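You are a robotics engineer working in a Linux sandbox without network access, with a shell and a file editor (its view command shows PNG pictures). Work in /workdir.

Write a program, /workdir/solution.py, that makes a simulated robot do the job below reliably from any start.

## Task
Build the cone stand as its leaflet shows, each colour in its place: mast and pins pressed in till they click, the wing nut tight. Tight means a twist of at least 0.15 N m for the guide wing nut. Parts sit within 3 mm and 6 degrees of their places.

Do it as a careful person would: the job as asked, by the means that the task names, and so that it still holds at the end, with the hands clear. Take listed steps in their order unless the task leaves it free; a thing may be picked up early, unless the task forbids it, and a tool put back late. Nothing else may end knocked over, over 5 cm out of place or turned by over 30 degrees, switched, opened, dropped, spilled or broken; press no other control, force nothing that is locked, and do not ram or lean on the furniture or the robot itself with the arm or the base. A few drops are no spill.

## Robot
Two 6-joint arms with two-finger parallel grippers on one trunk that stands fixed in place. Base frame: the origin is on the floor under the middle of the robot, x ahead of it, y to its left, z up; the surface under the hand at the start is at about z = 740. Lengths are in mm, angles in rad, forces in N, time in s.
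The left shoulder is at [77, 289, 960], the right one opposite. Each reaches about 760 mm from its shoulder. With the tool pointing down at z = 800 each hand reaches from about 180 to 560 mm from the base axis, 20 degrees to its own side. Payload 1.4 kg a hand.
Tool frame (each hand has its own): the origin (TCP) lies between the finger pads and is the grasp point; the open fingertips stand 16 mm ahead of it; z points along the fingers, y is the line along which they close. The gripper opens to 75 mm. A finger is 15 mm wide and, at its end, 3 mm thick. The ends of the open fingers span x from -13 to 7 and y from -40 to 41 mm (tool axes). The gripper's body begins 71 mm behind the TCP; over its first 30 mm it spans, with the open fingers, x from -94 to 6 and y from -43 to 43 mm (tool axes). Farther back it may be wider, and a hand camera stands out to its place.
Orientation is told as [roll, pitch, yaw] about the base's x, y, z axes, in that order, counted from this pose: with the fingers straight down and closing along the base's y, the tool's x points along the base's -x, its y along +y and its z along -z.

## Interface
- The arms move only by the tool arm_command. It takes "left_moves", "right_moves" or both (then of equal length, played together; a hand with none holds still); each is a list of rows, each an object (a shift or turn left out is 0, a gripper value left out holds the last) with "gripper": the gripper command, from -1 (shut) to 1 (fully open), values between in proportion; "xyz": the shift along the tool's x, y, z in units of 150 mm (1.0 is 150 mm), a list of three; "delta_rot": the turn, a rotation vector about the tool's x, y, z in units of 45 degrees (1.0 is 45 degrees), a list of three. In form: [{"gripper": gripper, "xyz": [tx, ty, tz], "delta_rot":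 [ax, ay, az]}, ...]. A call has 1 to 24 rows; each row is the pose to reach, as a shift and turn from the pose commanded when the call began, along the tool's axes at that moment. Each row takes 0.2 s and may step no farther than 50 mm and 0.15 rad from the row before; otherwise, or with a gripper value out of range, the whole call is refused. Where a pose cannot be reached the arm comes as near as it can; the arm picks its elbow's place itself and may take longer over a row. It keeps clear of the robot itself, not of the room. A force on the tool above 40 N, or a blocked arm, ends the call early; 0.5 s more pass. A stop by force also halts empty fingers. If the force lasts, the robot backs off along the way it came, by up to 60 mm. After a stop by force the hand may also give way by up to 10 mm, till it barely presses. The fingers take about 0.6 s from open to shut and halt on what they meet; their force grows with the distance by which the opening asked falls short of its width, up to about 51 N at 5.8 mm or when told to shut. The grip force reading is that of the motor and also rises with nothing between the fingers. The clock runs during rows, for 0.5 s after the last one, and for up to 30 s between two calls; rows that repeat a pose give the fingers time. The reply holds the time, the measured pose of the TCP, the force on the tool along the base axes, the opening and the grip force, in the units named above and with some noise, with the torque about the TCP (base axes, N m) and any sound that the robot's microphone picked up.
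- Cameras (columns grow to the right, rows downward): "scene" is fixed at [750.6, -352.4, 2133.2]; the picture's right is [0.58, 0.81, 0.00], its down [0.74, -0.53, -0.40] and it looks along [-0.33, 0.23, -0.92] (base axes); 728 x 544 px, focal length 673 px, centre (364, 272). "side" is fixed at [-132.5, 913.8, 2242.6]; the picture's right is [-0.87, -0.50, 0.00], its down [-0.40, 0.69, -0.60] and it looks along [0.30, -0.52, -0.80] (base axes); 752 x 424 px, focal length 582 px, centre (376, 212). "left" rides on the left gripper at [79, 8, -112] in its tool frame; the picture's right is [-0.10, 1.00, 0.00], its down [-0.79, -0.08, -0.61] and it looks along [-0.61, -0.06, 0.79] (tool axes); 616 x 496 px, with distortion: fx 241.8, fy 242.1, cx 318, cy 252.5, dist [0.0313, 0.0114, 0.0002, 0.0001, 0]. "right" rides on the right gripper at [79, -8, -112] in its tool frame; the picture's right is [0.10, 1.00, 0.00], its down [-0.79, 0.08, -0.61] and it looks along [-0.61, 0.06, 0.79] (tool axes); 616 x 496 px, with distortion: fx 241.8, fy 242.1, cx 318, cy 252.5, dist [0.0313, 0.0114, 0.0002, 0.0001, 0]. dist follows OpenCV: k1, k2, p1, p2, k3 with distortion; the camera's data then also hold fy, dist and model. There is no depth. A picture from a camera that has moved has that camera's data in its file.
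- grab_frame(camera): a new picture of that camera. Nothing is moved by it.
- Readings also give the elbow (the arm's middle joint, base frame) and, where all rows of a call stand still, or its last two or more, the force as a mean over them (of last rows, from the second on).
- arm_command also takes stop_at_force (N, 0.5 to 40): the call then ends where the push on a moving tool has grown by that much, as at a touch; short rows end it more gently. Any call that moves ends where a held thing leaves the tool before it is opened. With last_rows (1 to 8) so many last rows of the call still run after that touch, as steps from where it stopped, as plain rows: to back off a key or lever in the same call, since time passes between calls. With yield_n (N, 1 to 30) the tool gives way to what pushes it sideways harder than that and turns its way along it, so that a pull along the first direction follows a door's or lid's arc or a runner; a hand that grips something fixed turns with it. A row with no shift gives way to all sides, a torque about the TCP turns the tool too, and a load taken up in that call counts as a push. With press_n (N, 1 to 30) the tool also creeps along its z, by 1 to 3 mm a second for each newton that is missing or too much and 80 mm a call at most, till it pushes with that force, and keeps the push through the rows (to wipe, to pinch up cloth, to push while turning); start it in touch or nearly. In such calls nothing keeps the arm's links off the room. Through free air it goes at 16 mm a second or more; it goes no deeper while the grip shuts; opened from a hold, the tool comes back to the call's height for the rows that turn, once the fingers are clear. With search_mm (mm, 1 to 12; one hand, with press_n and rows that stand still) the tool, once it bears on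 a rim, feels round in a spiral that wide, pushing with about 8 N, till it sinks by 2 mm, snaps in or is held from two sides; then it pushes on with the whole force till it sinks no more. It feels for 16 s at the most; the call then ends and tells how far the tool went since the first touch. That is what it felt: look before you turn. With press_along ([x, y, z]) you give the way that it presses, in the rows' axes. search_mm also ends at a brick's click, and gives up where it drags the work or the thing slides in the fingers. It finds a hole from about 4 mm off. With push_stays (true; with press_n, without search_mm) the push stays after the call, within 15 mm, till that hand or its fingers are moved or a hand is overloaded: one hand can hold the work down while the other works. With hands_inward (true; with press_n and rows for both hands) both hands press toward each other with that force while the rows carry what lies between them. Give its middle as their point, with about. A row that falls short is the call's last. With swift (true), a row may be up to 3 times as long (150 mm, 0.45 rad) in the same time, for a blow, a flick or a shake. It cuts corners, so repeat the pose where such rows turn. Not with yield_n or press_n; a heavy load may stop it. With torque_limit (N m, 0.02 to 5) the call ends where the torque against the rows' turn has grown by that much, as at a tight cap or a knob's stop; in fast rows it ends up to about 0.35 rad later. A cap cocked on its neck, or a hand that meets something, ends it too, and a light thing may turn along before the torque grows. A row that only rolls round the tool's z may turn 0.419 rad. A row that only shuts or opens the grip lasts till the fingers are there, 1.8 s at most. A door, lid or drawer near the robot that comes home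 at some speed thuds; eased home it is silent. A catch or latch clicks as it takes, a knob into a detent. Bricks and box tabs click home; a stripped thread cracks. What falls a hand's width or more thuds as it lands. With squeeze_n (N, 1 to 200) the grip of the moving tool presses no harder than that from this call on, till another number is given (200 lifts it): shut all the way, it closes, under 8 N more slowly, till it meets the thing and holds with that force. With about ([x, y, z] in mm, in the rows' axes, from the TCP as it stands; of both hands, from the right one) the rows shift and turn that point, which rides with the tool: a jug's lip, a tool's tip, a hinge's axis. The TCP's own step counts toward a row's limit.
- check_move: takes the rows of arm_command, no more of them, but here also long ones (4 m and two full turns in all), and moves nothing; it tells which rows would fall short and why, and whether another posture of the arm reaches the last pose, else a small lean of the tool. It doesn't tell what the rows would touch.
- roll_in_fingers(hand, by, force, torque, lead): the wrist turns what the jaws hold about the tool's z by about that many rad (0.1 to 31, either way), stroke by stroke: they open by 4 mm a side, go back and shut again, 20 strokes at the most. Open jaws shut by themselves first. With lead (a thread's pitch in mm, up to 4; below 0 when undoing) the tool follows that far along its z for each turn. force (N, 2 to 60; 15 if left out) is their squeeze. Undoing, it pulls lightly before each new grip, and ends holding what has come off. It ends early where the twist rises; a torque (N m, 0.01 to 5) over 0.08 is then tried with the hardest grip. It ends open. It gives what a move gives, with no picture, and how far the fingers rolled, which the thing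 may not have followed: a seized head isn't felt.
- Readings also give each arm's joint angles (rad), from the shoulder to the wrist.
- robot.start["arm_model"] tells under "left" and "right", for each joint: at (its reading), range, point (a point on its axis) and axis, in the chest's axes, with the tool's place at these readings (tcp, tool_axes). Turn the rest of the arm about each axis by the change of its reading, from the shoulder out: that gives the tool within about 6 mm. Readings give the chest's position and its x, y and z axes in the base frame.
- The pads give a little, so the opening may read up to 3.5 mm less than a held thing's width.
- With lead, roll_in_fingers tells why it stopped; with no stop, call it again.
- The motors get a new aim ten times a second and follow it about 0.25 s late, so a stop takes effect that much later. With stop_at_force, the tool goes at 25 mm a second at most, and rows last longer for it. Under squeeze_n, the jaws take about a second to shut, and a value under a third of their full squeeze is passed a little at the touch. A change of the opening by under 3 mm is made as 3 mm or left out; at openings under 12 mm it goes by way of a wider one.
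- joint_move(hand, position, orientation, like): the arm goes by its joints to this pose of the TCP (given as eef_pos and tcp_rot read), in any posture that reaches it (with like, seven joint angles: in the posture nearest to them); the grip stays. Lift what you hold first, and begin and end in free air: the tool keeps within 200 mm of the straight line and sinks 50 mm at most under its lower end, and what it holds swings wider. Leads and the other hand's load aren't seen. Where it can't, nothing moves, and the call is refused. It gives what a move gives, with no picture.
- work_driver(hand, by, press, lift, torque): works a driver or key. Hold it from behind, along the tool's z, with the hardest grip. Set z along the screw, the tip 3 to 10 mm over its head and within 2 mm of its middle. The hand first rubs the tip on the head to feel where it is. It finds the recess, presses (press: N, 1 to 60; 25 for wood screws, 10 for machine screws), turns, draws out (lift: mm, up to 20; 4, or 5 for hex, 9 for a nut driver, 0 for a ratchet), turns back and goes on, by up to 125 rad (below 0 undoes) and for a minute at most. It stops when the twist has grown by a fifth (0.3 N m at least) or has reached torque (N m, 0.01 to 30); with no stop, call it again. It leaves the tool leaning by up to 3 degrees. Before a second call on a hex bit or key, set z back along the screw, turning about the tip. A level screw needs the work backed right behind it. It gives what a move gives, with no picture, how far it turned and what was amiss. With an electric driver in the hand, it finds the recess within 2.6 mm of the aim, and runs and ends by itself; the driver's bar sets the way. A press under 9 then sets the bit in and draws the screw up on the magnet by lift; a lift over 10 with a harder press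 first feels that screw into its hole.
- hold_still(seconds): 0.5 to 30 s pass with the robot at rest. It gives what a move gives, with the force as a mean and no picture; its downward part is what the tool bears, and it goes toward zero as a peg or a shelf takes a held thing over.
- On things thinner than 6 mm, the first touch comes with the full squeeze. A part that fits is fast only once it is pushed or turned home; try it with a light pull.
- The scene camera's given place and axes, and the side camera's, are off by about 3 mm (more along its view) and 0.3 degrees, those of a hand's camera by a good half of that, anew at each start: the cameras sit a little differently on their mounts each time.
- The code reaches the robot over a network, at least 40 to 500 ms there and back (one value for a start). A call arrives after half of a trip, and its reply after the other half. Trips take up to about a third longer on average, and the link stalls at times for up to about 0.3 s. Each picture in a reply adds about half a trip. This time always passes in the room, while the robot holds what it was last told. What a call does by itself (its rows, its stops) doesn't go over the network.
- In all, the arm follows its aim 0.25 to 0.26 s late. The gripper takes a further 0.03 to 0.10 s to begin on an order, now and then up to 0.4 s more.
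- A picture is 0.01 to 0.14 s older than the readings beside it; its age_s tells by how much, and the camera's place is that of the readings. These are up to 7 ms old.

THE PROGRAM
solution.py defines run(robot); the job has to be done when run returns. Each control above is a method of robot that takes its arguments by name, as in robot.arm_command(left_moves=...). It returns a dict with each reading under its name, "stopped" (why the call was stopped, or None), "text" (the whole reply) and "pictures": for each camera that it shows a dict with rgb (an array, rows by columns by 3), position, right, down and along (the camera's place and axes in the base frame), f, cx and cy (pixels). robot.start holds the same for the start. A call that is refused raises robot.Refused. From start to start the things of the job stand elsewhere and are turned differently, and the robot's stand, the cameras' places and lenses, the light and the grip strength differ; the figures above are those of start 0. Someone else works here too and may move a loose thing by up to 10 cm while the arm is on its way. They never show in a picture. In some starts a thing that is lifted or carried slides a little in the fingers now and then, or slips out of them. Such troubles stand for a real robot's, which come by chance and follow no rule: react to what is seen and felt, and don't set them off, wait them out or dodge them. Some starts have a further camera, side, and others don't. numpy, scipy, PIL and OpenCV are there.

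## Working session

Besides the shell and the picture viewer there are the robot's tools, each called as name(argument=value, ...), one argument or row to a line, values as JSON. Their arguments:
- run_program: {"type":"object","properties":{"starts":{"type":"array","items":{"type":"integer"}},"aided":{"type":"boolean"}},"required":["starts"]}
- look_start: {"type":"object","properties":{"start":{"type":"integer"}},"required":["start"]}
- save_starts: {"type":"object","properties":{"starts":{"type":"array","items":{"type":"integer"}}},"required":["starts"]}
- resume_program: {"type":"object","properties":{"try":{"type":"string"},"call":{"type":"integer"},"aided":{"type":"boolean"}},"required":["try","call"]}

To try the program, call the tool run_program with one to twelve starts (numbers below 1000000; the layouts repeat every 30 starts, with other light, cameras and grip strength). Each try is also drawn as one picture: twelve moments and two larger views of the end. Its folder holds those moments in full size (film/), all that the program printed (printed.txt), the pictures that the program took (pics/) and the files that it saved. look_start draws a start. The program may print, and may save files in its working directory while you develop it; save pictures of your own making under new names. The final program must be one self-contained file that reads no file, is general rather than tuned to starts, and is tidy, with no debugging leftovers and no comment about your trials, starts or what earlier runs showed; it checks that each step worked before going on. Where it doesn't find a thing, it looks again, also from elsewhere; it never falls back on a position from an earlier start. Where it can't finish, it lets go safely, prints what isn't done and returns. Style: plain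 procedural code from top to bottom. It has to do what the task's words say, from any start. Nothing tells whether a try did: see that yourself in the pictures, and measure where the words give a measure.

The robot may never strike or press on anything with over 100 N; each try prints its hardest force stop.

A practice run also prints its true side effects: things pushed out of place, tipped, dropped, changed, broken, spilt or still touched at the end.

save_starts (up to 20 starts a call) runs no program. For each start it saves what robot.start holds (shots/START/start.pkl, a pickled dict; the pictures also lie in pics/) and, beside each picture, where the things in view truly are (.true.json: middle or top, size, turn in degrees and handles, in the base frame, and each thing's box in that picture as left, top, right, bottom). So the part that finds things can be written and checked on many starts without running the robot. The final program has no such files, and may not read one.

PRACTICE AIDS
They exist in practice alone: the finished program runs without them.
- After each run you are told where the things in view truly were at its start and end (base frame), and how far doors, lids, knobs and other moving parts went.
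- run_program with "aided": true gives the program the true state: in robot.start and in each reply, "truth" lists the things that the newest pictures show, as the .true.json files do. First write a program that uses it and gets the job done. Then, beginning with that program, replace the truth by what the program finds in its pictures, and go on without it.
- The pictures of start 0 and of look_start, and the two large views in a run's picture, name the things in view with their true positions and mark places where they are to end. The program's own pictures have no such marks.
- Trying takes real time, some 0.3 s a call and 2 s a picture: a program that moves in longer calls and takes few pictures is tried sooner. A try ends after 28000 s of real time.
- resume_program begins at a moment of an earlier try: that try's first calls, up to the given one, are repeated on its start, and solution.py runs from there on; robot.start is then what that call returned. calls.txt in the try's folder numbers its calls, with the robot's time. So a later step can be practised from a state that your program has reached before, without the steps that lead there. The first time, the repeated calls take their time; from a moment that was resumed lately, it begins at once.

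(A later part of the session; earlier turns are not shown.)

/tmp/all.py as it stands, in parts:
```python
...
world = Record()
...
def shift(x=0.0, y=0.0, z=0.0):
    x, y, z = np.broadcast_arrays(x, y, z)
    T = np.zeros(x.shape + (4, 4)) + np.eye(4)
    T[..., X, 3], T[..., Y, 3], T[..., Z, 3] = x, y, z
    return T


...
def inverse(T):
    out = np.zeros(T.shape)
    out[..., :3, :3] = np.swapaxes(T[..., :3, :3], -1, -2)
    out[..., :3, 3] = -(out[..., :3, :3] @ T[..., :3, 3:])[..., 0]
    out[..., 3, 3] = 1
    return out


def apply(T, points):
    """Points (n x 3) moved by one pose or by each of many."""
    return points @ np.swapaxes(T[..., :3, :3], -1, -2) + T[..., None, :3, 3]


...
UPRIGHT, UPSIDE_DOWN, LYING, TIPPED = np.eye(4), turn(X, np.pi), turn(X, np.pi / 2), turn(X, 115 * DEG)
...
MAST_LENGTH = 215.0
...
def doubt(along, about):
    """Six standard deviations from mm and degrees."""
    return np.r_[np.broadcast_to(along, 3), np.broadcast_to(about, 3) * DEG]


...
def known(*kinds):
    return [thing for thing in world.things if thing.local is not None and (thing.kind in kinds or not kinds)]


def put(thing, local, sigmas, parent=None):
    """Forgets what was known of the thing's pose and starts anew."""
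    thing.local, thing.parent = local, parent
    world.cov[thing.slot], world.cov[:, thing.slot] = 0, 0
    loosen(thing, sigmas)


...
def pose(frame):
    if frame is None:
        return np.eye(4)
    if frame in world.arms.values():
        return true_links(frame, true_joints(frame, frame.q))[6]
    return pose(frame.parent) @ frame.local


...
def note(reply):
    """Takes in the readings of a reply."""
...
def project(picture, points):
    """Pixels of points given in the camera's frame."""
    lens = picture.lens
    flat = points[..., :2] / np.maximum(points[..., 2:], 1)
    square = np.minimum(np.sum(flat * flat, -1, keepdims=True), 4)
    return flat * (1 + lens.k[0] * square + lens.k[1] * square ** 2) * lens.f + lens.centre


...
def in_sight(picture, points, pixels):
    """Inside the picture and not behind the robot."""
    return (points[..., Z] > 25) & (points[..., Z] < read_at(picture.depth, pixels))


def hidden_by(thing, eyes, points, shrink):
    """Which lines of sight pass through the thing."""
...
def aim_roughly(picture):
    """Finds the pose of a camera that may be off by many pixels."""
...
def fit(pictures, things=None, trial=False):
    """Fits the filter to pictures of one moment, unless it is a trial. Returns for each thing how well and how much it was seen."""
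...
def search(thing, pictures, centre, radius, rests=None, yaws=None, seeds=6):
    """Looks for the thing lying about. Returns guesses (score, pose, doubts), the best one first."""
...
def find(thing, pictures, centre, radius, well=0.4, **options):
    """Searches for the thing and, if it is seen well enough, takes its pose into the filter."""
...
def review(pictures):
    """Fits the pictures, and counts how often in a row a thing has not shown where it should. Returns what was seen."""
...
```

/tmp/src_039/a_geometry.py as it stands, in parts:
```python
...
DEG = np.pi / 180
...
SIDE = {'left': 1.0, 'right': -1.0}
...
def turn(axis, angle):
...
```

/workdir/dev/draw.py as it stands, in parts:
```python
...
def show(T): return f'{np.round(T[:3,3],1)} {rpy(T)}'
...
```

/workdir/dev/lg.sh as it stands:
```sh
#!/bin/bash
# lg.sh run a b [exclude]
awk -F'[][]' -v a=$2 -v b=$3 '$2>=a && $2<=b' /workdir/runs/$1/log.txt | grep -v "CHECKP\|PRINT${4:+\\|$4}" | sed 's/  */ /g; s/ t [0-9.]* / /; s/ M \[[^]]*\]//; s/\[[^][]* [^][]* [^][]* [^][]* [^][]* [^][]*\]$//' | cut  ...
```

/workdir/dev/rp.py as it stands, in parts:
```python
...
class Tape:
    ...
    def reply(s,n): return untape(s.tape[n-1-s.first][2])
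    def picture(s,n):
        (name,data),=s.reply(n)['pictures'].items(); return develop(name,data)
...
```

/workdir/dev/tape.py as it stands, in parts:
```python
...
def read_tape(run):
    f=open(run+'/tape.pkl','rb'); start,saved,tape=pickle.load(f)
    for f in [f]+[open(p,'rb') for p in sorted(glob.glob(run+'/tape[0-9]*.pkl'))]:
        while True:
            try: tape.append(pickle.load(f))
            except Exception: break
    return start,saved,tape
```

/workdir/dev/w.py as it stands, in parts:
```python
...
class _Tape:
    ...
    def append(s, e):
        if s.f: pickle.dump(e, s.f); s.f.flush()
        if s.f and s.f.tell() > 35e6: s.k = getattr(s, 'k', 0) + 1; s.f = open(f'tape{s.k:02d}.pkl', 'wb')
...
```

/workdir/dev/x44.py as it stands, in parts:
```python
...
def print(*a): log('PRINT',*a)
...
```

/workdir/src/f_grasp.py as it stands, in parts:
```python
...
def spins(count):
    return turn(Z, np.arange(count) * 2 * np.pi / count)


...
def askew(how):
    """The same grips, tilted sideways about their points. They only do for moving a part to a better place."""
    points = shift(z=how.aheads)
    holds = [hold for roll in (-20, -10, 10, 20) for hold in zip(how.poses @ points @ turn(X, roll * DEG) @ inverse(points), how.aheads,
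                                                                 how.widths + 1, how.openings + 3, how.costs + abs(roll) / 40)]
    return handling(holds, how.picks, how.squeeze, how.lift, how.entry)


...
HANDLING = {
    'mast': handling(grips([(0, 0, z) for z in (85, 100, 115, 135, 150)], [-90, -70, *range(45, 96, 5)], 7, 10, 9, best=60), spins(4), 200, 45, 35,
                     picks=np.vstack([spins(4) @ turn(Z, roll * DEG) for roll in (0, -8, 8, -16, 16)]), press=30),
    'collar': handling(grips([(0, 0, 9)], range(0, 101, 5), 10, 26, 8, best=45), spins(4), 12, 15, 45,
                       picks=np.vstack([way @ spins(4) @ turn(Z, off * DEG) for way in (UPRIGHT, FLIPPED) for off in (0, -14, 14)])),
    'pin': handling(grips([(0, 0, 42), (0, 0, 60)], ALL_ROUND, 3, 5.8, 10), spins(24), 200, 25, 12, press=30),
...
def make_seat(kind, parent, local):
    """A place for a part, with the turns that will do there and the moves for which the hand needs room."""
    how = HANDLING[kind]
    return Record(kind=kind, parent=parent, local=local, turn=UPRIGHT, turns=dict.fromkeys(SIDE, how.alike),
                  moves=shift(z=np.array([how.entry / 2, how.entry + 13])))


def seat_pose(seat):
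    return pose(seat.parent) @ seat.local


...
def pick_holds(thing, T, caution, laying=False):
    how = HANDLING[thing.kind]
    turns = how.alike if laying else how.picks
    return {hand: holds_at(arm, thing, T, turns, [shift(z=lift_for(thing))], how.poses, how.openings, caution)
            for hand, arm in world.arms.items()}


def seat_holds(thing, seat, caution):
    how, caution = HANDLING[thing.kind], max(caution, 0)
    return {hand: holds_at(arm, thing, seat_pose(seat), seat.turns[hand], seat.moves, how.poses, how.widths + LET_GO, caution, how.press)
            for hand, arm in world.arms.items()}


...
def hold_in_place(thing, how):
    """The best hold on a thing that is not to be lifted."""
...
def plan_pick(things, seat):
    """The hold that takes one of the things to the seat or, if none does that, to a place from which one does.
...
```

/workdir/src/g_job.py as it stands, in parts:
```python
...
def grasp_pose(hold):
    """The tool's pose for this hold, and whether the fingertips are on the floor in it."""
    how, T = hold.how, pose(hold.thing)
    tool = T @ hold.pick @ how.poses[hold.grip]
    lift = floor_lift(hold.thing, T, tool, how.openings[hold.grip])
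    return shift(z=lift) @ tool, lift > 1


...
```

```bash
cd /workdir; cat > /tmp/a2.py <<'E'
import sys; sys.path.insert(0,'/workdir/dev'); import rp
t=ck('/workdir/runs/047_start130/ck_0772.bin')
P=np.array([659,-137,742.])
print(show(pose(world.base)),show(pose(*known('leaflet'))),show(pose(*known('table'))))
tiles=[]
for n in range(773,970):
    name,k,_=t.tape[n-1]
    if name!='grab_frame': note(t.reply(n)); continue
    p=t.picture(n); s=apply(inverse(p.pose),P[None]); px=project(p,s)
    if in_sight(p,s,px)[0]:
        hid=[th.kind for th in known() if hidden_by(th,p.pose[:3,3],P[None]+(0,0,1),0)[0]]
        print(n,p.name,px[0].round(),'d %.0f'%np.linalg.norm(s),hid)
        if not hid and len(tiles)<12:
            c=cv2.getRectSubPix(p.rgb.clip(0,255).astype(np.uint8),(70,70),tuple(map(float,px[0])))
            c=cv2.resize(c,None,fx=3,fy=3,interpolation=cv2.INTER_CUBIC)[...,::-1].copy(); cv2.putText(c,str(n),(3,15),0,.5,(0,0,255)); tiles.append(c)
tiles+=[0*tiles[0]]*(-len(tiles)%6)
cv2.imwrite('/tmp/s.png',np.vstack([np.hstack(tiles[i:i+6]) for i in range(0,len(tiles),6)]))
E
OMP_NUM_THREADS=1 python3 /tmp/a2.py
```

```text
[ 501.2 -117.9  740.1] [ 0.1 -0.4 -0.6] [ 673.8 -120.4  742. ] [ 0.   0.  -7.7] [250.9 328.6 740. ] [0.  0.  0.1]
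776 scene [438. 202.] d 1232 []
779 right [318. 112.] d 240 []
787 right [293. 143.] d 293 []
790 scene [438. 202.] d 1232 []
796 right [480. 319.] d 376 ['white']
798 right [291. 143.] d 291 []
802 left [327. 150.] d 301 []
806 right [369. 189.] d 404 ['holder', 'blue']
808 right [211. 177.] d 410 ['base', 'holder', 'blue', 'pin']
811 right [442.  53.] d 281 []
813 right [482. 195.] d 315 []
817 right [409. 322.] d 351 []
821 left [118. 188.] d 370 []
859 left [559. 420.] d 430 []
861 left [501. 462.] d 461 []
877 scene [438. 202.] d 1232 []
881 scene [438. 202.] d 1232 []
885 right [408. 325.] d 427 []
887 right [576. 277.] d 377 ['holder', 'white', 'pin']
889 right [291. 144.] d 291 []
893 left [337. 153.] d 300 []
897 right [367. 189.] d 404 ['holder', 'blue']
899 right [247. 186.] d 423 ['base', 'mast', 'holder', 'blue']
902 right [439.  62.] d 278 []
904 right [479. 201.] d 317 []
908 right [406. 323.] d 352 []
912 left [117. 190.] d 373 []
950 left [561. 428.] d 431 []
952 left [498. 460.] d 462 []
969 scene [438. 202.] d 1232 []
```

View /tmp/s.png

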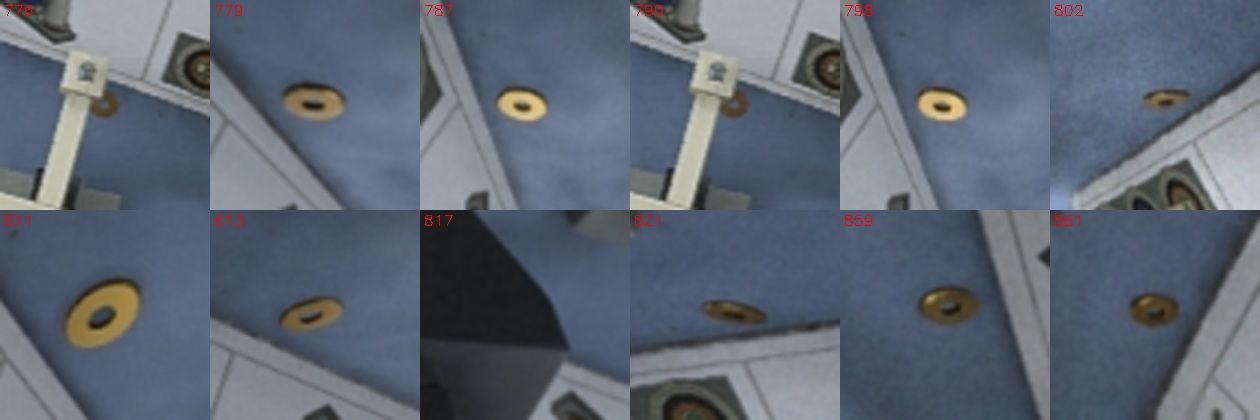

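```bash
cd /workdir; cat > /tmp/a3.py <<'E'
import sys; sys.path.insert(0,'/workdir/dev'); import rp
t=ck('/workdir/runs/047_start130/ck_0772.bin')
P=np.array([659,-137,742.])
w=next(x for x in world.things if x.kind=='washer')
tiles=[]
for n in (779,787,811):
    note(t.reply(n-1)); p=t.picture(n); aim_roughly(p); review([p])
    g=search(w,[p],P,60,seeds=10)
    print(n,[(round(s,2),T[:3,3].round().tolist()) for s,T,_ in g[:3]])
    px=project(p,apply(inverse(p.pose),P[None]))
    im=p.rgb.clip(0,255).astype(np.uint8); im[p.taken,0]=255
    tiles.append(cv2.resize(cv2.getRectSubPix(im,(70,70),tuple(map(float,px[0]))),None,fx=3,fy=3)[...,::-1])
    print(find(w,[p],P,60,0.4,seeds=10), w.local is not None and fit([p],[w],trial=True)[w])
    if w.local is not None: break
cv2.imwrite('/tmp/s.png',np.hstack(tiles))
put(w,shift(659,-137,741),doubt(.5,.5))
m,=known('mast'); seat=make_seat('washer',m,shift(z=MAST_LENGTH+12))
h=plan_pick([w],seat); print(h and (h.arm.hand,h.cost,show(grasp_pose(h)[0])))
if not h:
    h=hold_in_place(w,askew(HANDLING['washer'])); print('askew',h.arm.hand,h.cost,show(grasp_pose(h)[0]))
E
OMP_NUM_THREADS=1 python3 /tmp/a3.py 2>&1 | tail
```

```text
779 [(np.float64(0.07), [660.0, -137.0, 740.0]), (np.float64(0.07), [660.0, -138.0, 740.0]), (np.float64(0.06), [660.0, -138.0, 740.0])]
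False False
787 [(np.float64(0.32), [661.0, -136.0, 740.0]), (np.float64(0.32), [661.0, -136.0, 740.0]), (np.float64(0.32), [661.0, -136.0, 740.0])]
False False
811 [(np.float64(0.2), [661.0, -137.0, 740.0]), (np.float64(0.19), [660.0, -139.0, 740.0])]
False False
None
askew right 6.030432847379933 [ 656.1 -142.7  762.1] [ 160.   40. -150.]
```

View /tmp/s.png

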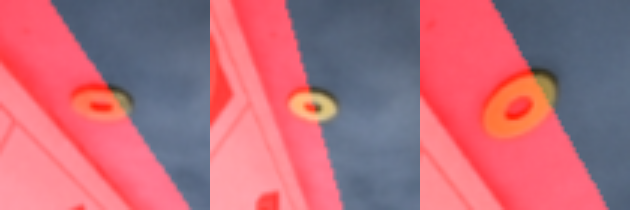

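```bash
cd /workdir; for r in 121 124 134 142 147; do echo == $r; awk '/STEP nut/{f=1} f' runs/047_start$r/log.txt | grep "PLAN\|TROUBLE\|STOP\|squeeze_n': 30\|ANEW" | sed 's/ t [0-9.]* / /; s/F \[.*\] w/w/' | cut -c1-120 | head -22; done
```

```text
== 121
[739] PLAN nut ('right', 68, '4.3', '[ 555.5 -490.2  759.9] [178.8  13.9 151.3]')
[746]     r 1 {'squeeze_n': 30} [562.5, -498.5, 763.6] w 8.1 39.3
[748] STOP [357.  214.6 747.1] [90.  0. 60.]
[766] PLAN nut ('left', 17, '1.9', '[369.9 205.2 765. ] [162.2  -8.9 154.3]')
[773]     l 1 {'squeeze_n': 30} [365.2, 206.2, 769.9] w 2.9 35.7 stopped in row 1 (left hand): the held thing left the t
[777] TROUBLE the nut was missed by the fingers 
[786] PLAN nut ('left', 59, '6.9', '[338.8 250.7 760.6] [-146.3   35.2 -128.5]')
[794]     l 1 {'squeeze_n': 30} [346.3, 238.9, 765.9] w 7.8 35.5
[796] STOP [237.  109.6 747.1] [90.  0. 60.]
[810] PLAN nut ('left', 18, '2.6', '[250.7 106.1 763.5] [-164.1    0.2  148.6]')
[817]     l 1 {'squeeze_n': 30} [249.0, 92.3, 780.1] w 6.0 20.0 stopped in row 1 (left hand): the held thing left the to
[821] TROUBLE the nut was missed by the fingers 
[834] PLAN nut ('left', 20, '2.9', '[249.4  97.7 756.8] [179.7  -7.  149.4]')
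[842]     l 1 {'squeeze_n': 30} [248.4, 86.6, 758.8] w 34.6 27.7
[844] STOP [355.8 210.  747.1] [90.  0. 90.]
[857] PLAN nut ('left', 16, '2.6', '[371.8 214.4 762.8] [-162.7  -23.6  171.5]')
[866]     l 1 {'squeeze_n': 30} [378.7, 205.8, 765.7] w 0.0 16.8
[870] TROUBLE the nut was missed by the fingers 
[879] PLAN nut ('left', 44, '3.3', '[371.9 192.  756.8] [179.6 -28.7 173.7]')
[888]     l 1 {'squeeze_n': 30} [374.8, 183.1, 757.1] w 34.6 29.2
== 124
[838] PLAN nut ('right', 16, '2.4', '[ 537.  -334.9  770.5] [164.3 -19.7  58.5]')
[847]     r 1 {'squeeze_n': 30} [542.5, -332.5, 793.4] w 2.9 29.2
[851] TROUBLE the nut was missed by the fingers 
[863] PLAN nut ('right', 14, '2.3', '[ 562.2 -324.1  766.6] [179.4  49.9 161.9]')
[871]     r 1 {'squeeze_n': 30} [556.6, -321.6, 785.0] w 34.8 27.1
== 134
[743] PLAN nut ('right', 18, '2.2', '[ 242.9 -389.6  757.9] [176.6  -4.7 168. ]')
[755]     r 1 {'squeeze_n': 30} [231.8, -388.4, 762.0] w 23.0 27.9
[758] TROUBLE the nut was missed by the fingers 
[766] PLAN nut ('right', 68, '5.1', '[ 236.7 -374.7  760.1] [ 179.1   12.6 -100.5]')
[772]     r 1 {'squeeze_n': 30} [225.9, -379.0, 765.8] w 8.0 41.0
[774] STOP [252.   85.4 747.1] [ 90.   0. 120.]
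[792] PLAN nut ('left', 17, '2.9', '[264.9  93.  762.1] [-165.9   -5.7 -152.4]')
[801]     l 1 {'squeeze_n': 30} [252.3, 87.3, 769.6] w 0.0 14.4 stopped in row 1 (left hand): the held thing left the to
[805] TROUBLE the nut was missed by the fingers 
[816] PLAN nut ('left', 20, '3.1', '[272.9  50.7 756.4] [-178.9   -7.   141.8]')
[824]     l 1 {'squeeze_n': 30} [259.4, 52.2, 758.5] w 34.5 28.1
[826] STOP [355.8 195.  747.1] [90.  0. 90.]
[840] PLAN nut ('left', 18, '2.8', '[364.5 191.1 763.6] [ 163.4   -1.1 -179.8]')
[848]     l 1 {'squeeze_n': 30} [351.8, 192.2, 762.7] w 34.5 27.4
== 142
[820] PLAN nut ('left', 58, '4.3', '[ 315.8 -224.2  759.9] [-178.6   29.3  147.5]')
[830]     l 1 {'squeeze_n': 30} [312.7, -235.4, 771.0] w 8.2 40.0
[832] STOP [345.4 157.  747.1] [ 90.   0. 150.]
[845] PLAN nut ('left', 17, '2.4', '[349.7 170.7 762.8] [-164.1   -6.5 -122.3]')
[854]     l 1 {'squeeze_n': 30} [347.2, 165.3, 765.2] w 34.5 26.7
[870] TROUBLE the nut has left the fingers 
[879] PLAN nut ('right', 16, '1.5', '[ 626.2  -39.2 1004.7] [-178.4   66.1 -169.2]')
[887]     r 1 {'squeeze_n': 30} [620.7, -40.3, 1019.1] w 34.7 26.0
== 147
[747] PLAN nut ('right', 23, '2.4', '[ 636.9 -399.8  756.9] [ 179.5   48.3 -137.8]')
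[755]     r 1 {'squeeze_n': 30} [641.0, -406.6, 762.2] w 34.6 26.9
[757] STOP [ 370.8 -420.   755.1] [90.  0. 90.]
[770] PLAN nut ('right', 19, '2.3', '[ 392.5 -421.7  764.5] [ 179.6  -17.3 -178.2]')
[777]     r 1 {'squeeze_n': 30} [393.9, -425.3, 763.3] w 34.6 26.7
[779] STOP [ 370.8 -420.   755.1] [90.  0. 90.]
[791] PLAN nut ('right', 19, '2.1', '[ 389.5 -420.   765.3] [ 179.2  -18.2 -178.4]')
[799]     r 1 {'squeeze_n': 30} [392.0, -425.5, 764.1] w 34.6 27.3
[801] STOP [ 370.8 -420.   755.1] [90.  0. 90.]
[814] PLAN nut ('right', 19, '2.4', '[ 389.4 -421.4  763.8] [-179.9  -17.5  179.5]')
[823]     r 1 {'squeeze_n': 30} [391.9, -424.2, 763.4] w 34.6 27.2
[825] STOP [ 370.8 -420.   755.1] [90.  0. 90.]
[836] TROUBLE no good grip on the nut 
[837] PLAN nut ('right', 17, '2.2', '[ 384.9 -414.4  771.7] [-162.7  -10.7  175.9]')
[845]     r 1 {'squeeze_n': 30} [386.5, -419.8, 771.9] w 12.0 26.3 stopped in row 1 (right hand): the held thing left th
[848] TROUBLE the nut was missed by the fingers 
[857] PLAN nut ('right', 19, '2.3', '[ 387.  -435.4  765.9] [179.5 -16.8 137.1]')
[867]     r 1 {'squeeze_n': 30} [391.4, -441.9, 764.5] w 34.5 29.9
[869] STOP [ 370.8 -420.   755.1] [90.  0. 90.]
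[881] PLAN nut ('right', 17, '2.4', '[ 385.5 -415.2  771.7] [-162.9  -10.5  175.4]')
[890]     r 1 {'squeeze_n': 30} [389.3, -417.9, 770.9] w 10.3 26.5
[893] TROUBLE the nut was missed by the fingers 
```

```bash
cd /workdir; cat src/h_nut.py
```

```text
# ---------------------------------------------------------------- the wing nut
# No hand can stand upright over the stud, so the hand leans and swings round it, a quarter of a turn at a time.

THREAD = 1.0
ROUND_WINGS = 48.0
SNUG, TIGHT = 0.28, 0.42  # N m as read, the friction of the joints included
STEM = handling(grips([(-48, 0, 4), (-34, 0, 4)], STEEP, 9, 12, 8, best=40)
                + grips([(-75, -60, 4), (-75, 60, 4)], STEEP, 9, 14, 8, yaws=(90, 270), best=40, cost=0.3), spins(1), 200, 0, 0)


def about_stud(seat, tool, angles):
    """The tool's poses as it turns about the stud."""
    return seat_pose(seat) @ turn(Z, angles) @ inverse(seat_pose(seat)) @ tool


def start_thread(seat):
    """Sets the nut on the stud and turns it in as far as the wrist goes. A light pull tells whether the thread has taken."""
    seat.turns = dict.fromkeys(SIDE, spins(36))
    seat.moves = [shift(z=8), shift(z=21), turn(Z, -20 * DEG) @ shift(z=5), turn(Z, -40 * DEG) @ shift(z=5)]
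    arm = take(seat)
    hover(arm, seat)
    watch(arm)
    make_way(arm)
    for aside in ASIDE:
        aim(arm, seat, 11, aside, 0.6)
        checkpoint('aimed')
        sink(arm, seat, aside, 3, 5)
        tools = about_stud(seat, pose(arm.tool), -np.arange(0, 91, 5) * DEG)
        tools = tools[np.cumprod(reach_room(arm, tools) > 0.02) > 0]
        tools = tools[np.cumprod(hand_gaps(arm, tools, arm.opening, (arm.load, *known('washer', 'mast'))) > 0) > 0]
        if len(tools):
            play(arm, joints_at(arm, tools), touching=True, force=3)
        push(arm, 0)
        low = offset_from(seat, arm.load)
        glide(arm, shift(z=7) @ pose(arm.tool), 3, touching=True)
        log('PULL', 5 * len(tools), low, offset_from(seat, arm.load))
        if offset_from(seat, arm.load)[Z] < low[Z] + 3.5:
            arm.load.built = True
            attach(let_go(arm), seat.parent)
            return
    raise Trouble('the nut does not take the thread')


def turning_tools(seat, pitch, yaws):
    """The tool's poses with the fingers on both sides of the nut, and their lower corners just over the washer."""
    return shift(*seat_pose(seat)[:3, 3]) @ turn(Z, yaws) @ tool_pose((8, 0, 2.5), 0, pitch) @ shift(-6, 0, -16)


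def plan_strokes(nut, seat):
    """The arm and pitch for the longest stroke, up to a quarter of a turn, and the yaws along it."""
    yaws, plans = np.arange(120, -121, -5) * DEG, []
    for arm in world.arms.values():
        for pitch in np.arange(35, 71, 2.5) * DEG:
            tools = turning_tools(seat, pitch, yaws)
            room = reach_room(arm, tools)
            gaps = np.zeros(len(yaws))
            if (room > 0.02).any():
                gaps[room > 0.02] = hand_gaps(arm, tools[room > 0.02], ROUND_WINGS, (nut,), other=False)
            costs = np.where(gaps > 0, 0.08 / (abs(room) + 0.03) + 2 / (abs(gaps) + 2), np.inf)
            plans += [(costs[i:i + count].max() + (19 - count) / 2 + abs(pitch - 0.9) + world.variety * world.random.random(),
                       arm, pitch, yaws[i:i + count]) for count in range(9, 20) for i in range(len(yaws) - count)]
    cost, arm, pitch, yaws = min(plans, key=lambda plan: plan[0])
    if np.isinf(cost):
        raise Trouble('no hand gets round the nut')
    log('STROKES', arm.hand, '%.2f' % cost, pitch / DEG, yaws[[0, -1]] / DEG)
    return arm, pitch, yaws


def yaw_of(arm):
    across = pose(arm.tool)[:3, Y]
    return np.arctan2(-across[X], across[Y])


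def twist_on(arm, seat):
    """The torque with which the nut holds the hand back."""
    return (arm.moment + np.cross((pose(arm.tool) - seat_pose(seat))[:3, 3] / 1000, arm.force))[Z]


def release_nut(arm):
    """Fingers that have met over the hub are lifted out from between the wings before they open."""
    if arm.opening < 1.5:
        glide(arm, shift(z=18) @ pose(arm.tool), 6)
    set_grip(arm, ROUND_WINGS)


def grip_nut(arm, tool, squeeze):
    """Returns whether the fingers have found the nut, if need be a little lower down."""
    for drop in (0, 1.5, 3):
        settle(arm, shift(z=-drop) @ tool, np.zeros(3), np.array([2.5, 2.5, 1.3]), 3)
        set_grip(arm, 0, squeeze_n=squeeze)
        if arm.opening > 1.5:
            return True
        release_nut(arm)
    return False


def tighten(arm, seat, tool_at, last, enough):
    """Turns on little by little, in the hardest grip, as long as the nut is stiff. Returns whether it is tight."""
    set_grip(arm, 0, squeeze_n=200)
    twists = [0.0]
    for yaw in np.arange(yaw_of(arm) - DEG, last - 3 * DEG, -1.5 * DEG):
        play(arm, joints_at(arm, tool_at(np.array([yaw, yaw]))), touching=True)
        twists.append(twist_on(arm, seat))
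        log('   twist %.2f at %.1f of %.1f w %.1f' % (twists[-1], yaw_of(arm) / DEG, yaw / DEG, arm.opening))
        if np.mean(twists[-2:]) > enough:
            return True
        if len(twists) > 5 and np.mean(twists[-3:]) < 0.17:
            break
    return False


def stroke(arm, seat, tool_at, last, firm, enough):
    """Turns the nut to the last yaw, more slowly in a firm grip, or till it is tight. Returns whether it is."""
    for _ in range(8):
        if yaw_of(arm) < last + 4 * DEG or arm.opening < 1.5:
            break
        yaws = np.unique(np.maximum(yaw_of(arm) - (2 if firm else 5) * DEG * np.arange(1, 20), last))[::-1]
        reply = play(arm, joints_at(arm, tool_at(np.r_[yaws, yaws[-1]])), touching=True, torque_limit=0.18)
        log('   stroke w %.1f twist %.2f at %.0f of %.0f' % (arm.opening, twist_on(arm, seat), yaw_of(arm) / DEG, last / DEG), firm, reply['stopped'])
        if 'torque grew' in reply['text'] or twist_on(arm, seat) > 0.24:
            firm = True
            if tighten(arm, seat, tool_at, last, enough):
                return True
    return False


def find_on_stud(nut, seat, picture):
    """Finds how high the nut stands and how it is turned."""
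    tried = (shift(z=np.arange(0, 9, 0.5))[:, None] @ turn(Z, np.arange(0, 180, 6) * DEG)).reshape(-1, 4, 4)
    mark_taken(picture, ())
    scores = edge_match(picture, nut.model, seat_pose(seat) @ tried, 1)
    put(nut, seat.local @ tried[scores.argmax()], doubt(0.5, (1, 1, 5)), seat.parent)
    log('ON STUD %.2f' % scores.max(), show(tried[scores.argmax()]))


def guide_skew(picture):
    """Follows the guide, which rises and turns under the nut. Returns how far it is turned on the base."""
    guide, = known('guide')
    loosen(guide, doubt(0, (0.5, 2, 2)))
    home_in(guide, [picture], doubt(0.1, (1, 3, 4)))
    fit([picture], [thing for thing in known() if thing.kind != 'nut'])
    log('GUIDE', show(inverse(pose(world.base)) @ pose(guide)), sig(guide, world.base))
    return pose_step(inverse(pose(world.base)) @ pose(guide))[5]


def straighten(seat):
    """Turns the guide back till its bar lies along the row of cones."""
    guide, = known('guide')
    hold = hold_in_place(guide, STEM)
    close_on(hold)
    start, turned = pose(hold.arm.tool), 0.0
    for _ in range(9):
        skew = guide_skew(photograph(hold.arm.hand)[0])
        if abs(skew) < 0.6 * DEG:
            break
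        turned -= np.clip(skew, -2 * DEG, 2 * DEG)
        glide(hold.arm, about_stud(seat, start, turned), touching=True)
    push(hold.arm, 0)
    draw_back(hold.arm, STEM.openings[hold.grip])


def turn_down(nut, seat, enough):
    """A light grip runs the nut down, and a firm one turns it on till its twist is enough. Returns the guide's skew."""
    arm, pitch, yaws = plan_strokes(nut, seat)
    wings = np.arctan2(pose(nut)[Y, X], pose(nut)[X, X])
    first = yaws[np.argmin(np.maximum(abs(np.sin(2 * (yaws[:-3] - wings))), 0.3))]
    free_turns = offset_from(seat, nut)[Z] / THREAD - 2

    def tool_at(angles):
        return turning_tools(seat, pitch, angles)

    make_way(arm)
    arm.opening = ROUND_WINGS
    travel(arm, joints_at(arm, shift(z=28) @ tool_at(first)), ROUND_WINGS)
    review(photograph(arm.hand))
    glide(arm, tool_at(first), 6)
    checkpoint('round')
    for count in range(60):
        if count % 2 == 0:
            guide_skew(photograph(arm.hand)[0])
        if not grip_nut(arm, tool_at(first), 12 if free_turns > 0 else 200):
            nut.built = False
            lose(nut, 'is no longer on the stud')
        tight = stroke(arm, seat, tool_at, yaws[-1], free_turns <= 0, enough)
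        if tight:
            checkpoint('tight')
            push(arm, 0)
        release_nut(arm)
        if tight:
            break
        free_turns, first = free_turns - (first - yaw_of(arm)) / (2 * np.pi), yaws[0]
        play(arm, joints_at(arm, tool_at(np.r_[np.linspace(yaw_of(arm), first, 14)[1:], first])))
    picture, = photograph(arm.hand)
    skew = guide_skew(picture)
    find_on_stud(nut, seat, picture)
    glide(arm, shift(z=28) @ pose(arm.tool), 6)
    if not tight or offset_from(seat, nut)[Z] > 3:
        raise Trouble('the nut is not tight on the washer')
    return skew


def screw_on(seat):
    """The nut drags the guide round till it clamps it, so the guide is straightened once the nut is snug."""
    nut = next(thing for thing in world.things if thing.kind == 'nut')
    if not nut.built:
        start_thread(seat)
    checkpoint('started')
    for enough in (SNUG, TIGHT, TIGHT, TIGHT):
        if abs(turn_down(nut, seat, enough)) > (2 if enough == TIGHT else 1) * DEG:
            straighten(seat)
        elif enough == TIGHT:
            return nut
    raise Trouble('the guide does not stay straight')
```

```bash
cd /workdir; W=140 dev/lg.sh 047_start121 748 774 | grep -v "l 1[0-9] \|r 1[0-9] "; W=140 dev/lg.sh 047_start147 825 846| grep -v "l 1[0-9] \|r 1[0-9] "; cat dev/crop.py
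```

```text
[748] fit right nut:0.74/77
[748] in hand [ 2.4 -0.1 -1. ] [0. 0.6 0.2] 
[748] STOP [357. 214.6 747.1] [90. 0. 60.]
[752] fit right nut:0.78/77
[752] in hand [ 2.5 -0.1 -0.9] [0. 0.6 0. ] 
[753] r 5 [365.9, 209.2, 777.2] F [0.6, 1.3, 1.5] w 8.1 38.4
[754] r 4 [361.9, 210.6, 769.6] F [-0.7, -0.5, 0.6] w 8.1 38.8
[755] r 4 [363.0, 209.6, 770.5] F [-2.5, -3.0, -1.1] w 8.1 38.9
[756] r 1 [362.8, 209.9, 770.6] F [-0.7, 0.3, -0.2] w 17.2 0.0
[757] r 7 [355.8, 192.2, 807.3] F [4.4, 6.3, -1.4] w 17.2 0.2
[762] fit left base:0.00/9
[762] fit left nut:0.79/103
[765] fit left base:0.79/108 boar:0.89/71 rack:0.69/206 mast:0.61/100 guid:0.78/84 dish:0.80/24 dish:0.90/10 dish:0.77/12 gold:0.00/5 blue:0
[765] home nut 0.72 gain 0.24 
[765] fit left nut:0.72/122
[766] fit scene 
[766] PLAN nut ('left', 17, '1.9', '[369.9 205.2 765. ] [162.2 -8.9 154.3]')
[768] fit left rack:0.50/86 nut:0.78/102
[768] moved [-0.4 -0.3 -0.2] [-0.5 0.7 0.6] 
[769] l 4 [373.0, 192.0, 777.4] F [0.0, -1.1, 1.4] w 46.8 0.0
[770] fit left rack:0.49/20 nut:0.78/106
[770] moved [-0.4 -0.2 -0.3] [-0.7 0.8 1. ] 
[771] l 3 [372.1, 195.8, 765.6] F [-2.7, 0.7, 2.5] w 46.8 0.0
[771] off [ 0.32 -0.96 1.65]
[772] l 3 [372.8, 196.4, 762.1] F [2.4, -2.2, 0.6] w 46.8 0.1
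[772] off [-1.3 -0.4 1.6] [-0.1 -0. -0. ]
[773] l 1 {'squeeze_n': 30} [365.2, 206.2, 769.9] F [1.7, -1.4, 2.4] w 2.9 35.7 stopped in row 1 (left hand): the held thing left the tool; 
[774] l 1 [369.9, 201.9, 767.0] F [1.0, -0.9, 0.2] w 46.3 0.1
[825] fit right nut:0.78/109
[825] in hand [-1.3 -0. 2.2] [ 0.1 0.3 -0.2] 
[825] STOP [ 370.8 -420. 755.1] [90. 0. 90.]
[827] fit right nut:0.81/109
[827] in hand [-1.4 -0.1 2.3] [ 0. 0.6 -0.1] 
[828] r 5 [385.9, -425.5, 776.1] F [0.0, 0.9, 1.5] w 34.6 27.1
[829] r 4 [384.6, -424.7, 768.2] F [0.7, 0.3, 3.2] w 34.6 27.1
[830] r 3 [384.7, -424.8, 768.6] F [2.0, -0.5, 2.3] w 34.6 27.6
[831] r 1 [384.8, -424.6, 768.6] F [1.2, -0.6, 0.0] w 42.6 0.0
[832] r 7 [375.8, -425.1, 807.0] F [0.6, 1.1, -1.8] w 42.6 0.1
[834] fit right 
[834] fit right nut:0.79/104
[836] fit right base:0.66/158 boar:0.84/173 mast:0.43/62 guid:0.44/206 gold:0.67/72 blue:0.67/80 whit:0.63/159 coll:0.85/8 pin:0.55/12 pad:0
[836] home nut 0.58 gain 0.08 
[836] fit right nut:0.71/123
[836] TROUBLE no good grip on the nut 
[837] fit scene nut:0.84/48
[837] PLAN nut ('right', 17, '2.2', '[ 384.9 -414.4 771.7] [-162.7 -10.7 175.9]')
[838] r 20 [395.4, -404.1, 809.1] F [-4.8, -0.1, 0.3] w 46.6 0.0
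[839] fit right nut:0.64/110
[839] moved [0.1 0.1 0. ] [-0.1 -0.2 0. ] 
[840] r 4 [390.7, -413.6, 785.6] F [-0.4, 0.6, 1.7] w 46.6 0.0
[841] fit right nut:0.70/116
[841] moved [0.1 0.1 0. ] [-0.1 -0.2 -0.1] 
[842] r 3 [387.9, -417.8, 773.4] F [0.4, 1.4, 0.9] w 46.6 0.1
[842] off [0.68 0.2 1.97]
[843] r 2 [387.5, -418.6, 771.6] F [-0.3, 1.4, 1.0] w 46.6 0.1
[843] off [ 0.28 -0.58 0.16]
[844] r 2 [386.5, -417.1, 769.8] F [-2.6, -0.1, 2.6] w 46.5 0.2
[844] off [0.6 0.4 1.7] [-0. 0.2 -0.1]
[845] r 1 {'squeeze_n': 30} [386.5, -419.8, 771.9] F [-0.4, -0.2, -0.4] w 12.0 26.3 stopped in row 1 (right hand): the held thing left the t
[846] r 1 [386.6, -419.4, 771.8] F [-1.0, 0.5, -0.4] w 46.9 0.1
"""crop.py run out cols size scale n[:x,y,z] ... : raw pictures of these calls, cropped round a base-frame point (default: the TCP), upright"""
import sys,pickle,cv2,numpy as np
sys.path.insert(0,'/workdir/dev'); from mont import mont
run,out,cols,size,sc=sys.argv[1],sys.argv[2],int(sys.argv[3]),int(sys.argv[4]),float(sys.argv[5])
start,saved,tape=__import__('tape').read_tape(run); first=saved[0] if saved else 0; ims=[]; P=None
for a in sys.argv[6:]:
    n,*p=a.split(':'); n=int(n)
    if p: P=np.array(p[0].split(','),float) if p[0] else None
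    while tape[n-1-first][0]!='grab_frame': n+=1
    (name,d),=tape[n-1-first][2]['pictures'].items(); im=cv2.imdecode(d['rgb'],1)[...,::-1]
    if P is None: c=(d['cx'],d['cy']+5)
    else:
        v=np.array([d['right'],d['down'],d['along']])@(P-d['position']); c=(d['cx']+d['f']*v[0]/v[2],d['cy']+d['f']*v[1]/v[2])
    im=cv2.getRectSubPix(np.ascontiguousarray(im),(size,size),(float(c[0]),float(c[1])))
    if d['down'][2]>0: im=im[::-1,::-1]
    im=cv2.resize(im,None,fx=sc,fy=sc,interpolation=cv2.INTER_CUBIC); cv2.putText(im,f'{n} {name}',(3,14),0,0.5,(0,255,255),1); ims.append(im)
cv2.imwrite(out,mont(ims,cols))
```

```bash
cd /workdir; cat > dev/t_nutview.py <<'E'
"""run:ck:n ... : raw crop + model overlay of the nut from overlay pics"""
import sys,cv2,numpy as np
sys.path.insert(0,'/workdir/dev'); import tape
tiles=[];cache={}
for a in sys.argv[1:]:
    r,n=a.split(':'); n=int(n); run='/workdir/runs/'+r
    if r not in cache: cache={r:tape.read_tape(run)}
    start,saved,tp=cache[r]
    (name,d),=tp[n-1][2]['pictures'].items(); im=cv2.imdecode(d['rgb'],1)[...,::-1]
    o=cv2.imread(f'{run}/o{n:04d}_{name}.jpg')
    c=(d['cx']+(10 if name=='right' else -10),d['cy']-30)
    A=cv2.resize(cv2.getRectSubPix(np.ascontiguousarray(im),(100,100),c),(280,280),interpolation=cv2.INTER_CUBIC)[::-1,::-1].copy()
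    B=cv2.resize(cv2.getRectSubPix(o,(150,150),(c[0]*1.5,c[1]*1.5)),(280,280),interpolation=cv2.INTER_CUBIC)[::-1,::-1]
    cv2.putText(A,a[9:],(3,14),0,.5,(0,255,255)); tiles.append(np.vstack([A,B]))
cv2.imwrite('/tmp/s.png',np.hstack(tiles))
E
python3 dev/t_nutview.py 047_start121:770 047_start121:814 047_start134:796 047_start147:841 047_start124:843 || grep -n "fit .* nut" runs/047_start1{21,34,24}/log.txt | grep "\[\(81\|79\|84\)" | cut -c1-80
```

```text
runs/047_start121/log.txt:1462:[790]   fit left nut:0.74/81
runs/047_start121/log.txt:1472:[796]   fit left nut:0.79/70
runs/047_start121/log.txt:1492:[810]   fit scene nut:0.86/10
runs/047_start121/log.txt:1495:[812]   fit left nut:0.80/102
runs/047_start121/log.txt:1498:[814]   fit left nut:0.77/109
runs/047_start121/log.txt:1546:[844]   fit left nut:0.73/108
runs/047_start121/log.txt:1550:[846]   fit left nut:0.75/109
runs/047_start134/log.txt:1443:[791]   fit left nut:0.76/97
runs/047_start134/log.txt:1448:[795]   fit left nut:0.78/100
runs/047_start134/log.txt:1451:[797]   fit left nut:0.75/108
runs/047_start134/log.txt:1475:[813]   fit left nut:0.76/131
runs/047_start134/log.txt:1480:[816]   fit left nut:0.76/127
runs/047_start134/log.txt:1483:[818]   fit left nut:0.70/115
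runs/047_start134/log.txt:1519:[840]   fit scene nut:0.84/33
runs/047_start134/log.txt:1522:[842]   fit left nut:0.78/101
runs/047_start134/log.txt:1525:[844]   fit left nut:0.78/110
runs/047_start124/log.txt:1559:[841]   fit right rack:0.40/86 nut:0.84/73
runs/047_start124/log.txt:1562:[843]   fit right nut:0.78/76Traceback (most recent call last):
  File "/workdir/dev/t_nutview.py", line 9, in <module>
    (name,d),=tp[n-1][2]['pictures'].items(); im=cv2.imdecode(d['rgb'],1)[...,::-1]
    ^^^^^^^^^
ValueError: not enough values to unpack (expected 1, got 0)
```

```bash
cd /workdir; python3 dev/t_nutview.py 047_start121:770 047_start121:814 047_start134:797 047_start147:841 047_start124:843
```

```text
(no output)
```

View /tmp/s.png

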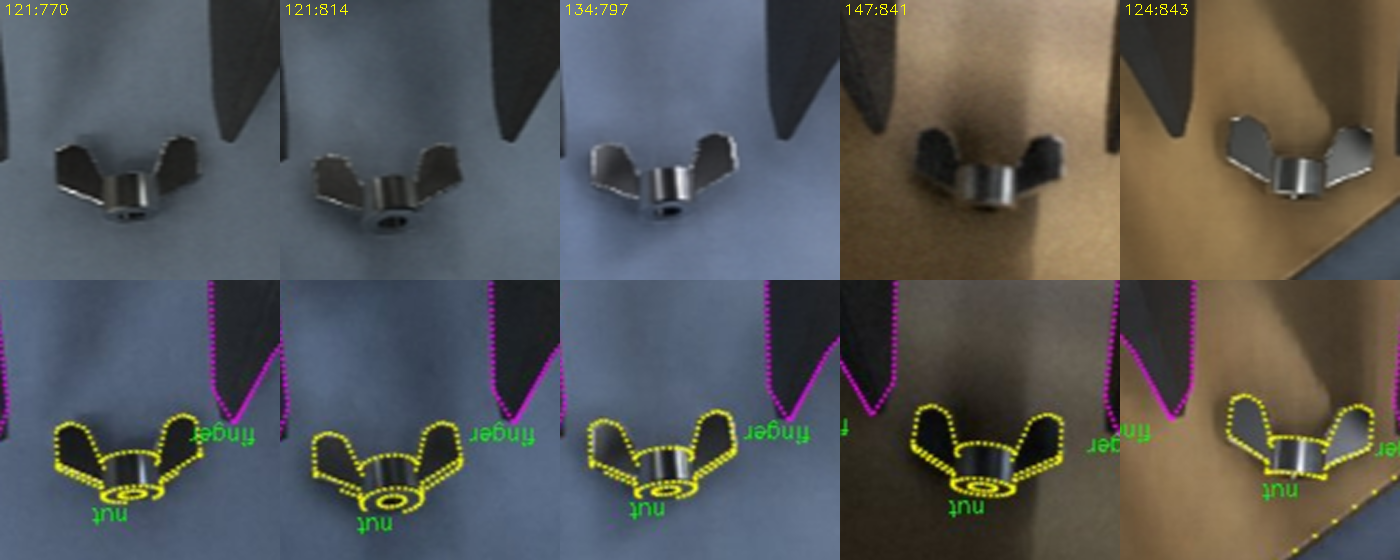

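```bash
cd /workdir; ls runs/047_start147/ck_* | tail -12 | tr '\n' ' '; grep -n "TIPPED =\|LYING =\|LYING, " src/[ab]_*.py | head -3; sed -n '/^def tool_pose/,/^$/p' src/a_geometry.py; cat > /tmp/a4.py <<'E'
import sys; sys.path.insert(0,'/workdir/dev'); import rp
ck0('/workdir/runs/047_start147/ck_0836.bin')
nut,=known('nut'); m,=known('mast'); world.variety=0
print(show(pose(nut)))
seat=make_seat('nut',m,shift(z=MAST_LENGTH+14))
seat.turns = dict.fromkeys(SIDE, spins(36))
seat.moves = [shift(z=8), shift(z=21), turn(Z, -20 * DEG) @ shift(z=5), turn(Z, -40 * DEG) @ shift(z=5)]
print(show(seat_pose(seat)))
for c in (1,.5,0):
    th=seat_holds(nut,seat,c)
    print(c,{h:[(i,round(x,1)) for i,x in enumerate(v.costs.tolist()) if np.isfinite(x) and not 26<=i<52] for h,v in th.items()})
for T in (shift(370.8,-420,755.1)@turn(Z,np.pi/2)@LYING,pose(nut)):
    th=pick_holds(nut,T,.5)
    print(show(T),{h:[(i,round(x,1)) for i,x in enumerate(v.costs.tolist()) if np.isfinite(x) and not 26<=i<52] for h,v in th.items()})
E
OMP_NUM_THREADS=1 python3 /tmp/a4.py 2>&1 | tail;  awk '/\[893\]/{f=1} f' runs/047_start147/log.txt | grep "PLAN\|TROUBLE\|STOP\|PULL" | cut -c1-120
```

```text
runs/047_start147/ck_0848.bin runs/047_start147/ck_0893.bin runs/047_start147/ck_0947.bin runs/047_start147/ck_0972.bin runs/047_start147/ck_0977.bin runs/047_start147/ck_0987.bin runs/047_start147/ck_0991.bin runs/047_start147/ck_1131.bin runs/047_start147/ck_1165.bin runs/047_start147/ck_1182.bin runs/047_start147/ck_1186.bin runs/047_start147/ck_1187.bin src/b_shapes.py:96:UPRIGHT, UPSIDE_DOWN, LYING, TIPPED = np.eye(4), turn(X, np.pi), turn(X, np.pi / 2), turn(X, 115 * DEG)
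src/b_shapes.py:213:                 halo(23, 15, 0), moved(shift(z=10) @ LYING, halo(24, 17, 0)), repeats=2,
src/b_shapes.py:214:                 layings=[[UPRIGHT], [LYING, TIPPED]],
def tool_pose(place, yaw=0.0, pitch=0.0):
    """Fingers down, pitched forward and then turned about the vertical."""
    return shift(*place) @ turn(Z, yaw) @ turn(Y, np.pi - pitch)

[ 370.2 -416.8  755.1] [91.1 17.  89.2]
[478.5 -94.7 981.1] [ 0.1 -0.   0.2]
1 {'left': [(14, 0.3), (15, 0.6), (16, 0.4), (17, 0.4), (18, 0.7)], 'right': [(11, 0.5), (12, 0.3), (13, 0.3), (14, 0.3), (15, 0.3), (16, 0.3), (17, 0.3), (18, 0.3)]}
0.5 {'left': [(13, 0.8), (14, 0.3), (15, 0.5), (16, 0.4), (17, 0.4), (18, 0.6)], 'right': [(11, 0.5), (12, 0.3), (13, 0.3), (14, 0.3), (15, 0.3), (16, 0.3), (17, 0.3), (18, 0.3)]}
0 {'left': [(13, 0.8), (14, 0.3), (15, 0.4), (16, 0.4), (17, 0.4), (18, 0.4)], 'right': [(11, 0.5), (12, 0.3), (13, 0.3), (14, 0.3), (15, 0.3), (16, 0.3), (17, 0.3), (18, 0.3)]}
[ 370.8 -420.   755.1] [90.  0. 90.] {'left': [], 'right': [(16, 0.7), (17, 0.7), (18, 0.7), (19, 0.7), (20, 0.6), (21, 0.6), (22, 0.6), (23, 0.6), (53, 1.2), (54, 1.1), (55, 1.0), (56, 0.8), (57, 0.7), (58, 0.8), (59, 0.9), (63, 1.3), (64, 1.3), (65, 1.2), (66, 1.1)]}
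[ 370.2 -416.8  755.1] [91.1 17.  89.2] {'left': [], 'right': [(16, 1.4), (17, 1.3), (18, 1.3), (19, 1.3), (20, 1.2), (21, 1.2), (22, 1.2), (23, 1.3), (53, 1.3), (54, 1.2), (55, 1.1), (56, 0.9), (57, 0.8), (64, 1.3), (65, 1.1), (66, 1.0), (67, 0.9), (68, 1.0)]}
[893] TROUBLE the nut was missed by the fingers 
[918] PLAN nut ('right', 20, '2.9', '[ 388.7 -427.8  764.8] [-179.8   -8.5  164. ]')
[927] STOP [ 380.  -410.8  755.1] [90.  0.  0.]
[939] PLAN nut ('right', 18, '2.8', '[ 380.3 -422.   771.1] [-164.3    0.1   88.8]')
[947] TROUBLE the nut has left the fingers 
[954] PLAN nut ('right', 14, '1.7', '[ 364.4 -425.9  767.8] [168.1 -33.9  92.8]')
[984] PULL 70 [-0.75  0.97  6.02] [-0.84  1.05  6.73]
```

```bash
cd /workdir; grep "PLAN dish\|DRAG\|TROUBLE\|HUNT" runs/047_start149/log.txt | cut -c1-230 | head -16; n=$(grep -m1 "TROUBLE" runs/047_start149/log.txt | sed 's/\[\([0-9]*\)\].*/\1/'); W=130 dev/lg.sh 047_start149 $((n-8)) $((n+3))
```

```text
[252] PLAN dish ('right', 11, '1.0', '[399.3 100.1 763.2] [ 180.    25.  -133.8]')
[295] PLAN dish ('left', 14, '1.2', '[541.  104.9 761.6] [179.9  40.  163.7]')
[333] PLAN dish ('left', 17, '1.9', '[749.1 228.6 759.7] [179.9  55.1 169.1]')
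[333] TROUBLE no free way for the left arm 
[334] PLAN dish ('left', 17, '2.3', '[748.9 228.7 759.7] [179.9  55.1 169.1]')
[334] TROUBLE no free way for the left arm 
[335] PLAN dish ('left', 17, '2.7', '[748.8 228.7 759.7] [179.9  55.1 169.1]')
[335] TROUBLE no free way for the left arm 
[336] PLAN dish ('left', 17, '2.8', '[748.7 228.7 759.7] [179.9  55.1 169.1]')
[336] TROUBLE no free way for the left arm 
[337] PLAN dish ('left', 17, '2.9', '[748.6 228.8 759.7] [179.9  55.1 169.1]')
[337] TROUBLE no free way for the left arm 
[338] PLAN dish ('left', 17, '4.9', '[748.4 228.9 759.7] [179.9  55.1 169.1]')
[338] TROUBLE no free way for the left arm 
[339] PLAN dish ('left', 17, '2.6', '[748.3 228.9 759.7] [179.9  55.1 169.1]')
[339] TROUBLE no free way for the left arm 
[325] l 4 [502.1, -112.4, 798.8] F [0.1, -0.2, 1.0] w 16.5 26.6
[325] sink [-0.82 -0.63 7.62]
[326] l 4 [502.1, -113.2, 791.7] F [0.1, 0.2, 2.7] w 16.5 26.6
[326] sink [-0.75 -0.91 0.2 ]
[327] l 3 [502.6, -113.0, 791.9] F [1.4, -1.2, 2.2] w 16.2 27.0
[328] l 4 [502.4, -112.4, 791.1] F [-2.6, 1.8, 2.4] w 16.2 26.9
[328] sink [-0.66 -0.83 -0.16]
[329] l 5 [502.6, -112.2, 792.1] F [-4.1, 4.3, 0.6] w 16.2 26.9
[330] l 1 [502.9, -112.0, 792.2] F [-0.4, 1.0, 0.1] w 25.2 0.1
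[331] l 7 [488.7, -94.5, 826.5] F [4.7, -4.0, -0.3] w 25.2 0.0
[332] home dish 1.08 gain 0.19 
[332] fit left rack:0.48/142 dish:0.86/116
[332] CONFIRM dish 0.86/116 0.82 [-0.1 0.5 0.3] [0.5 0.4 0.3] 
[332] STEP dish
[333] fit scene dish:0.91/33
[333] PLAN dish ('left', 17, '1.9', '[749.1 228.6 759.7] [179.9 55.1 169.1]')
[333] TROUBLE no free way for the left arm 
[334] fit scene dish:0.89/83
[334] PLAN dish ('left', 17, '2.3', '[748.9 228.7 759.7] [179.9 55.1 169.1]')
[334] TROUBLE no free way for the left arm 
[335] fit scene dish:0.89/83
[335] PLAN dish ('left', 17, '2.7', '[748.8 228.7 759.7] [179.9 55.1 169.1]')
[335] TROUBLE no free way for the left arm 
[336] fit scene dish:0.89/83
[336] PLAN dish ('left', 17, '2.8', '[748.7 228.7 759.7] [179.9 55.1 169.1]')
[336] TROUBLE no free way for the left arm 
```

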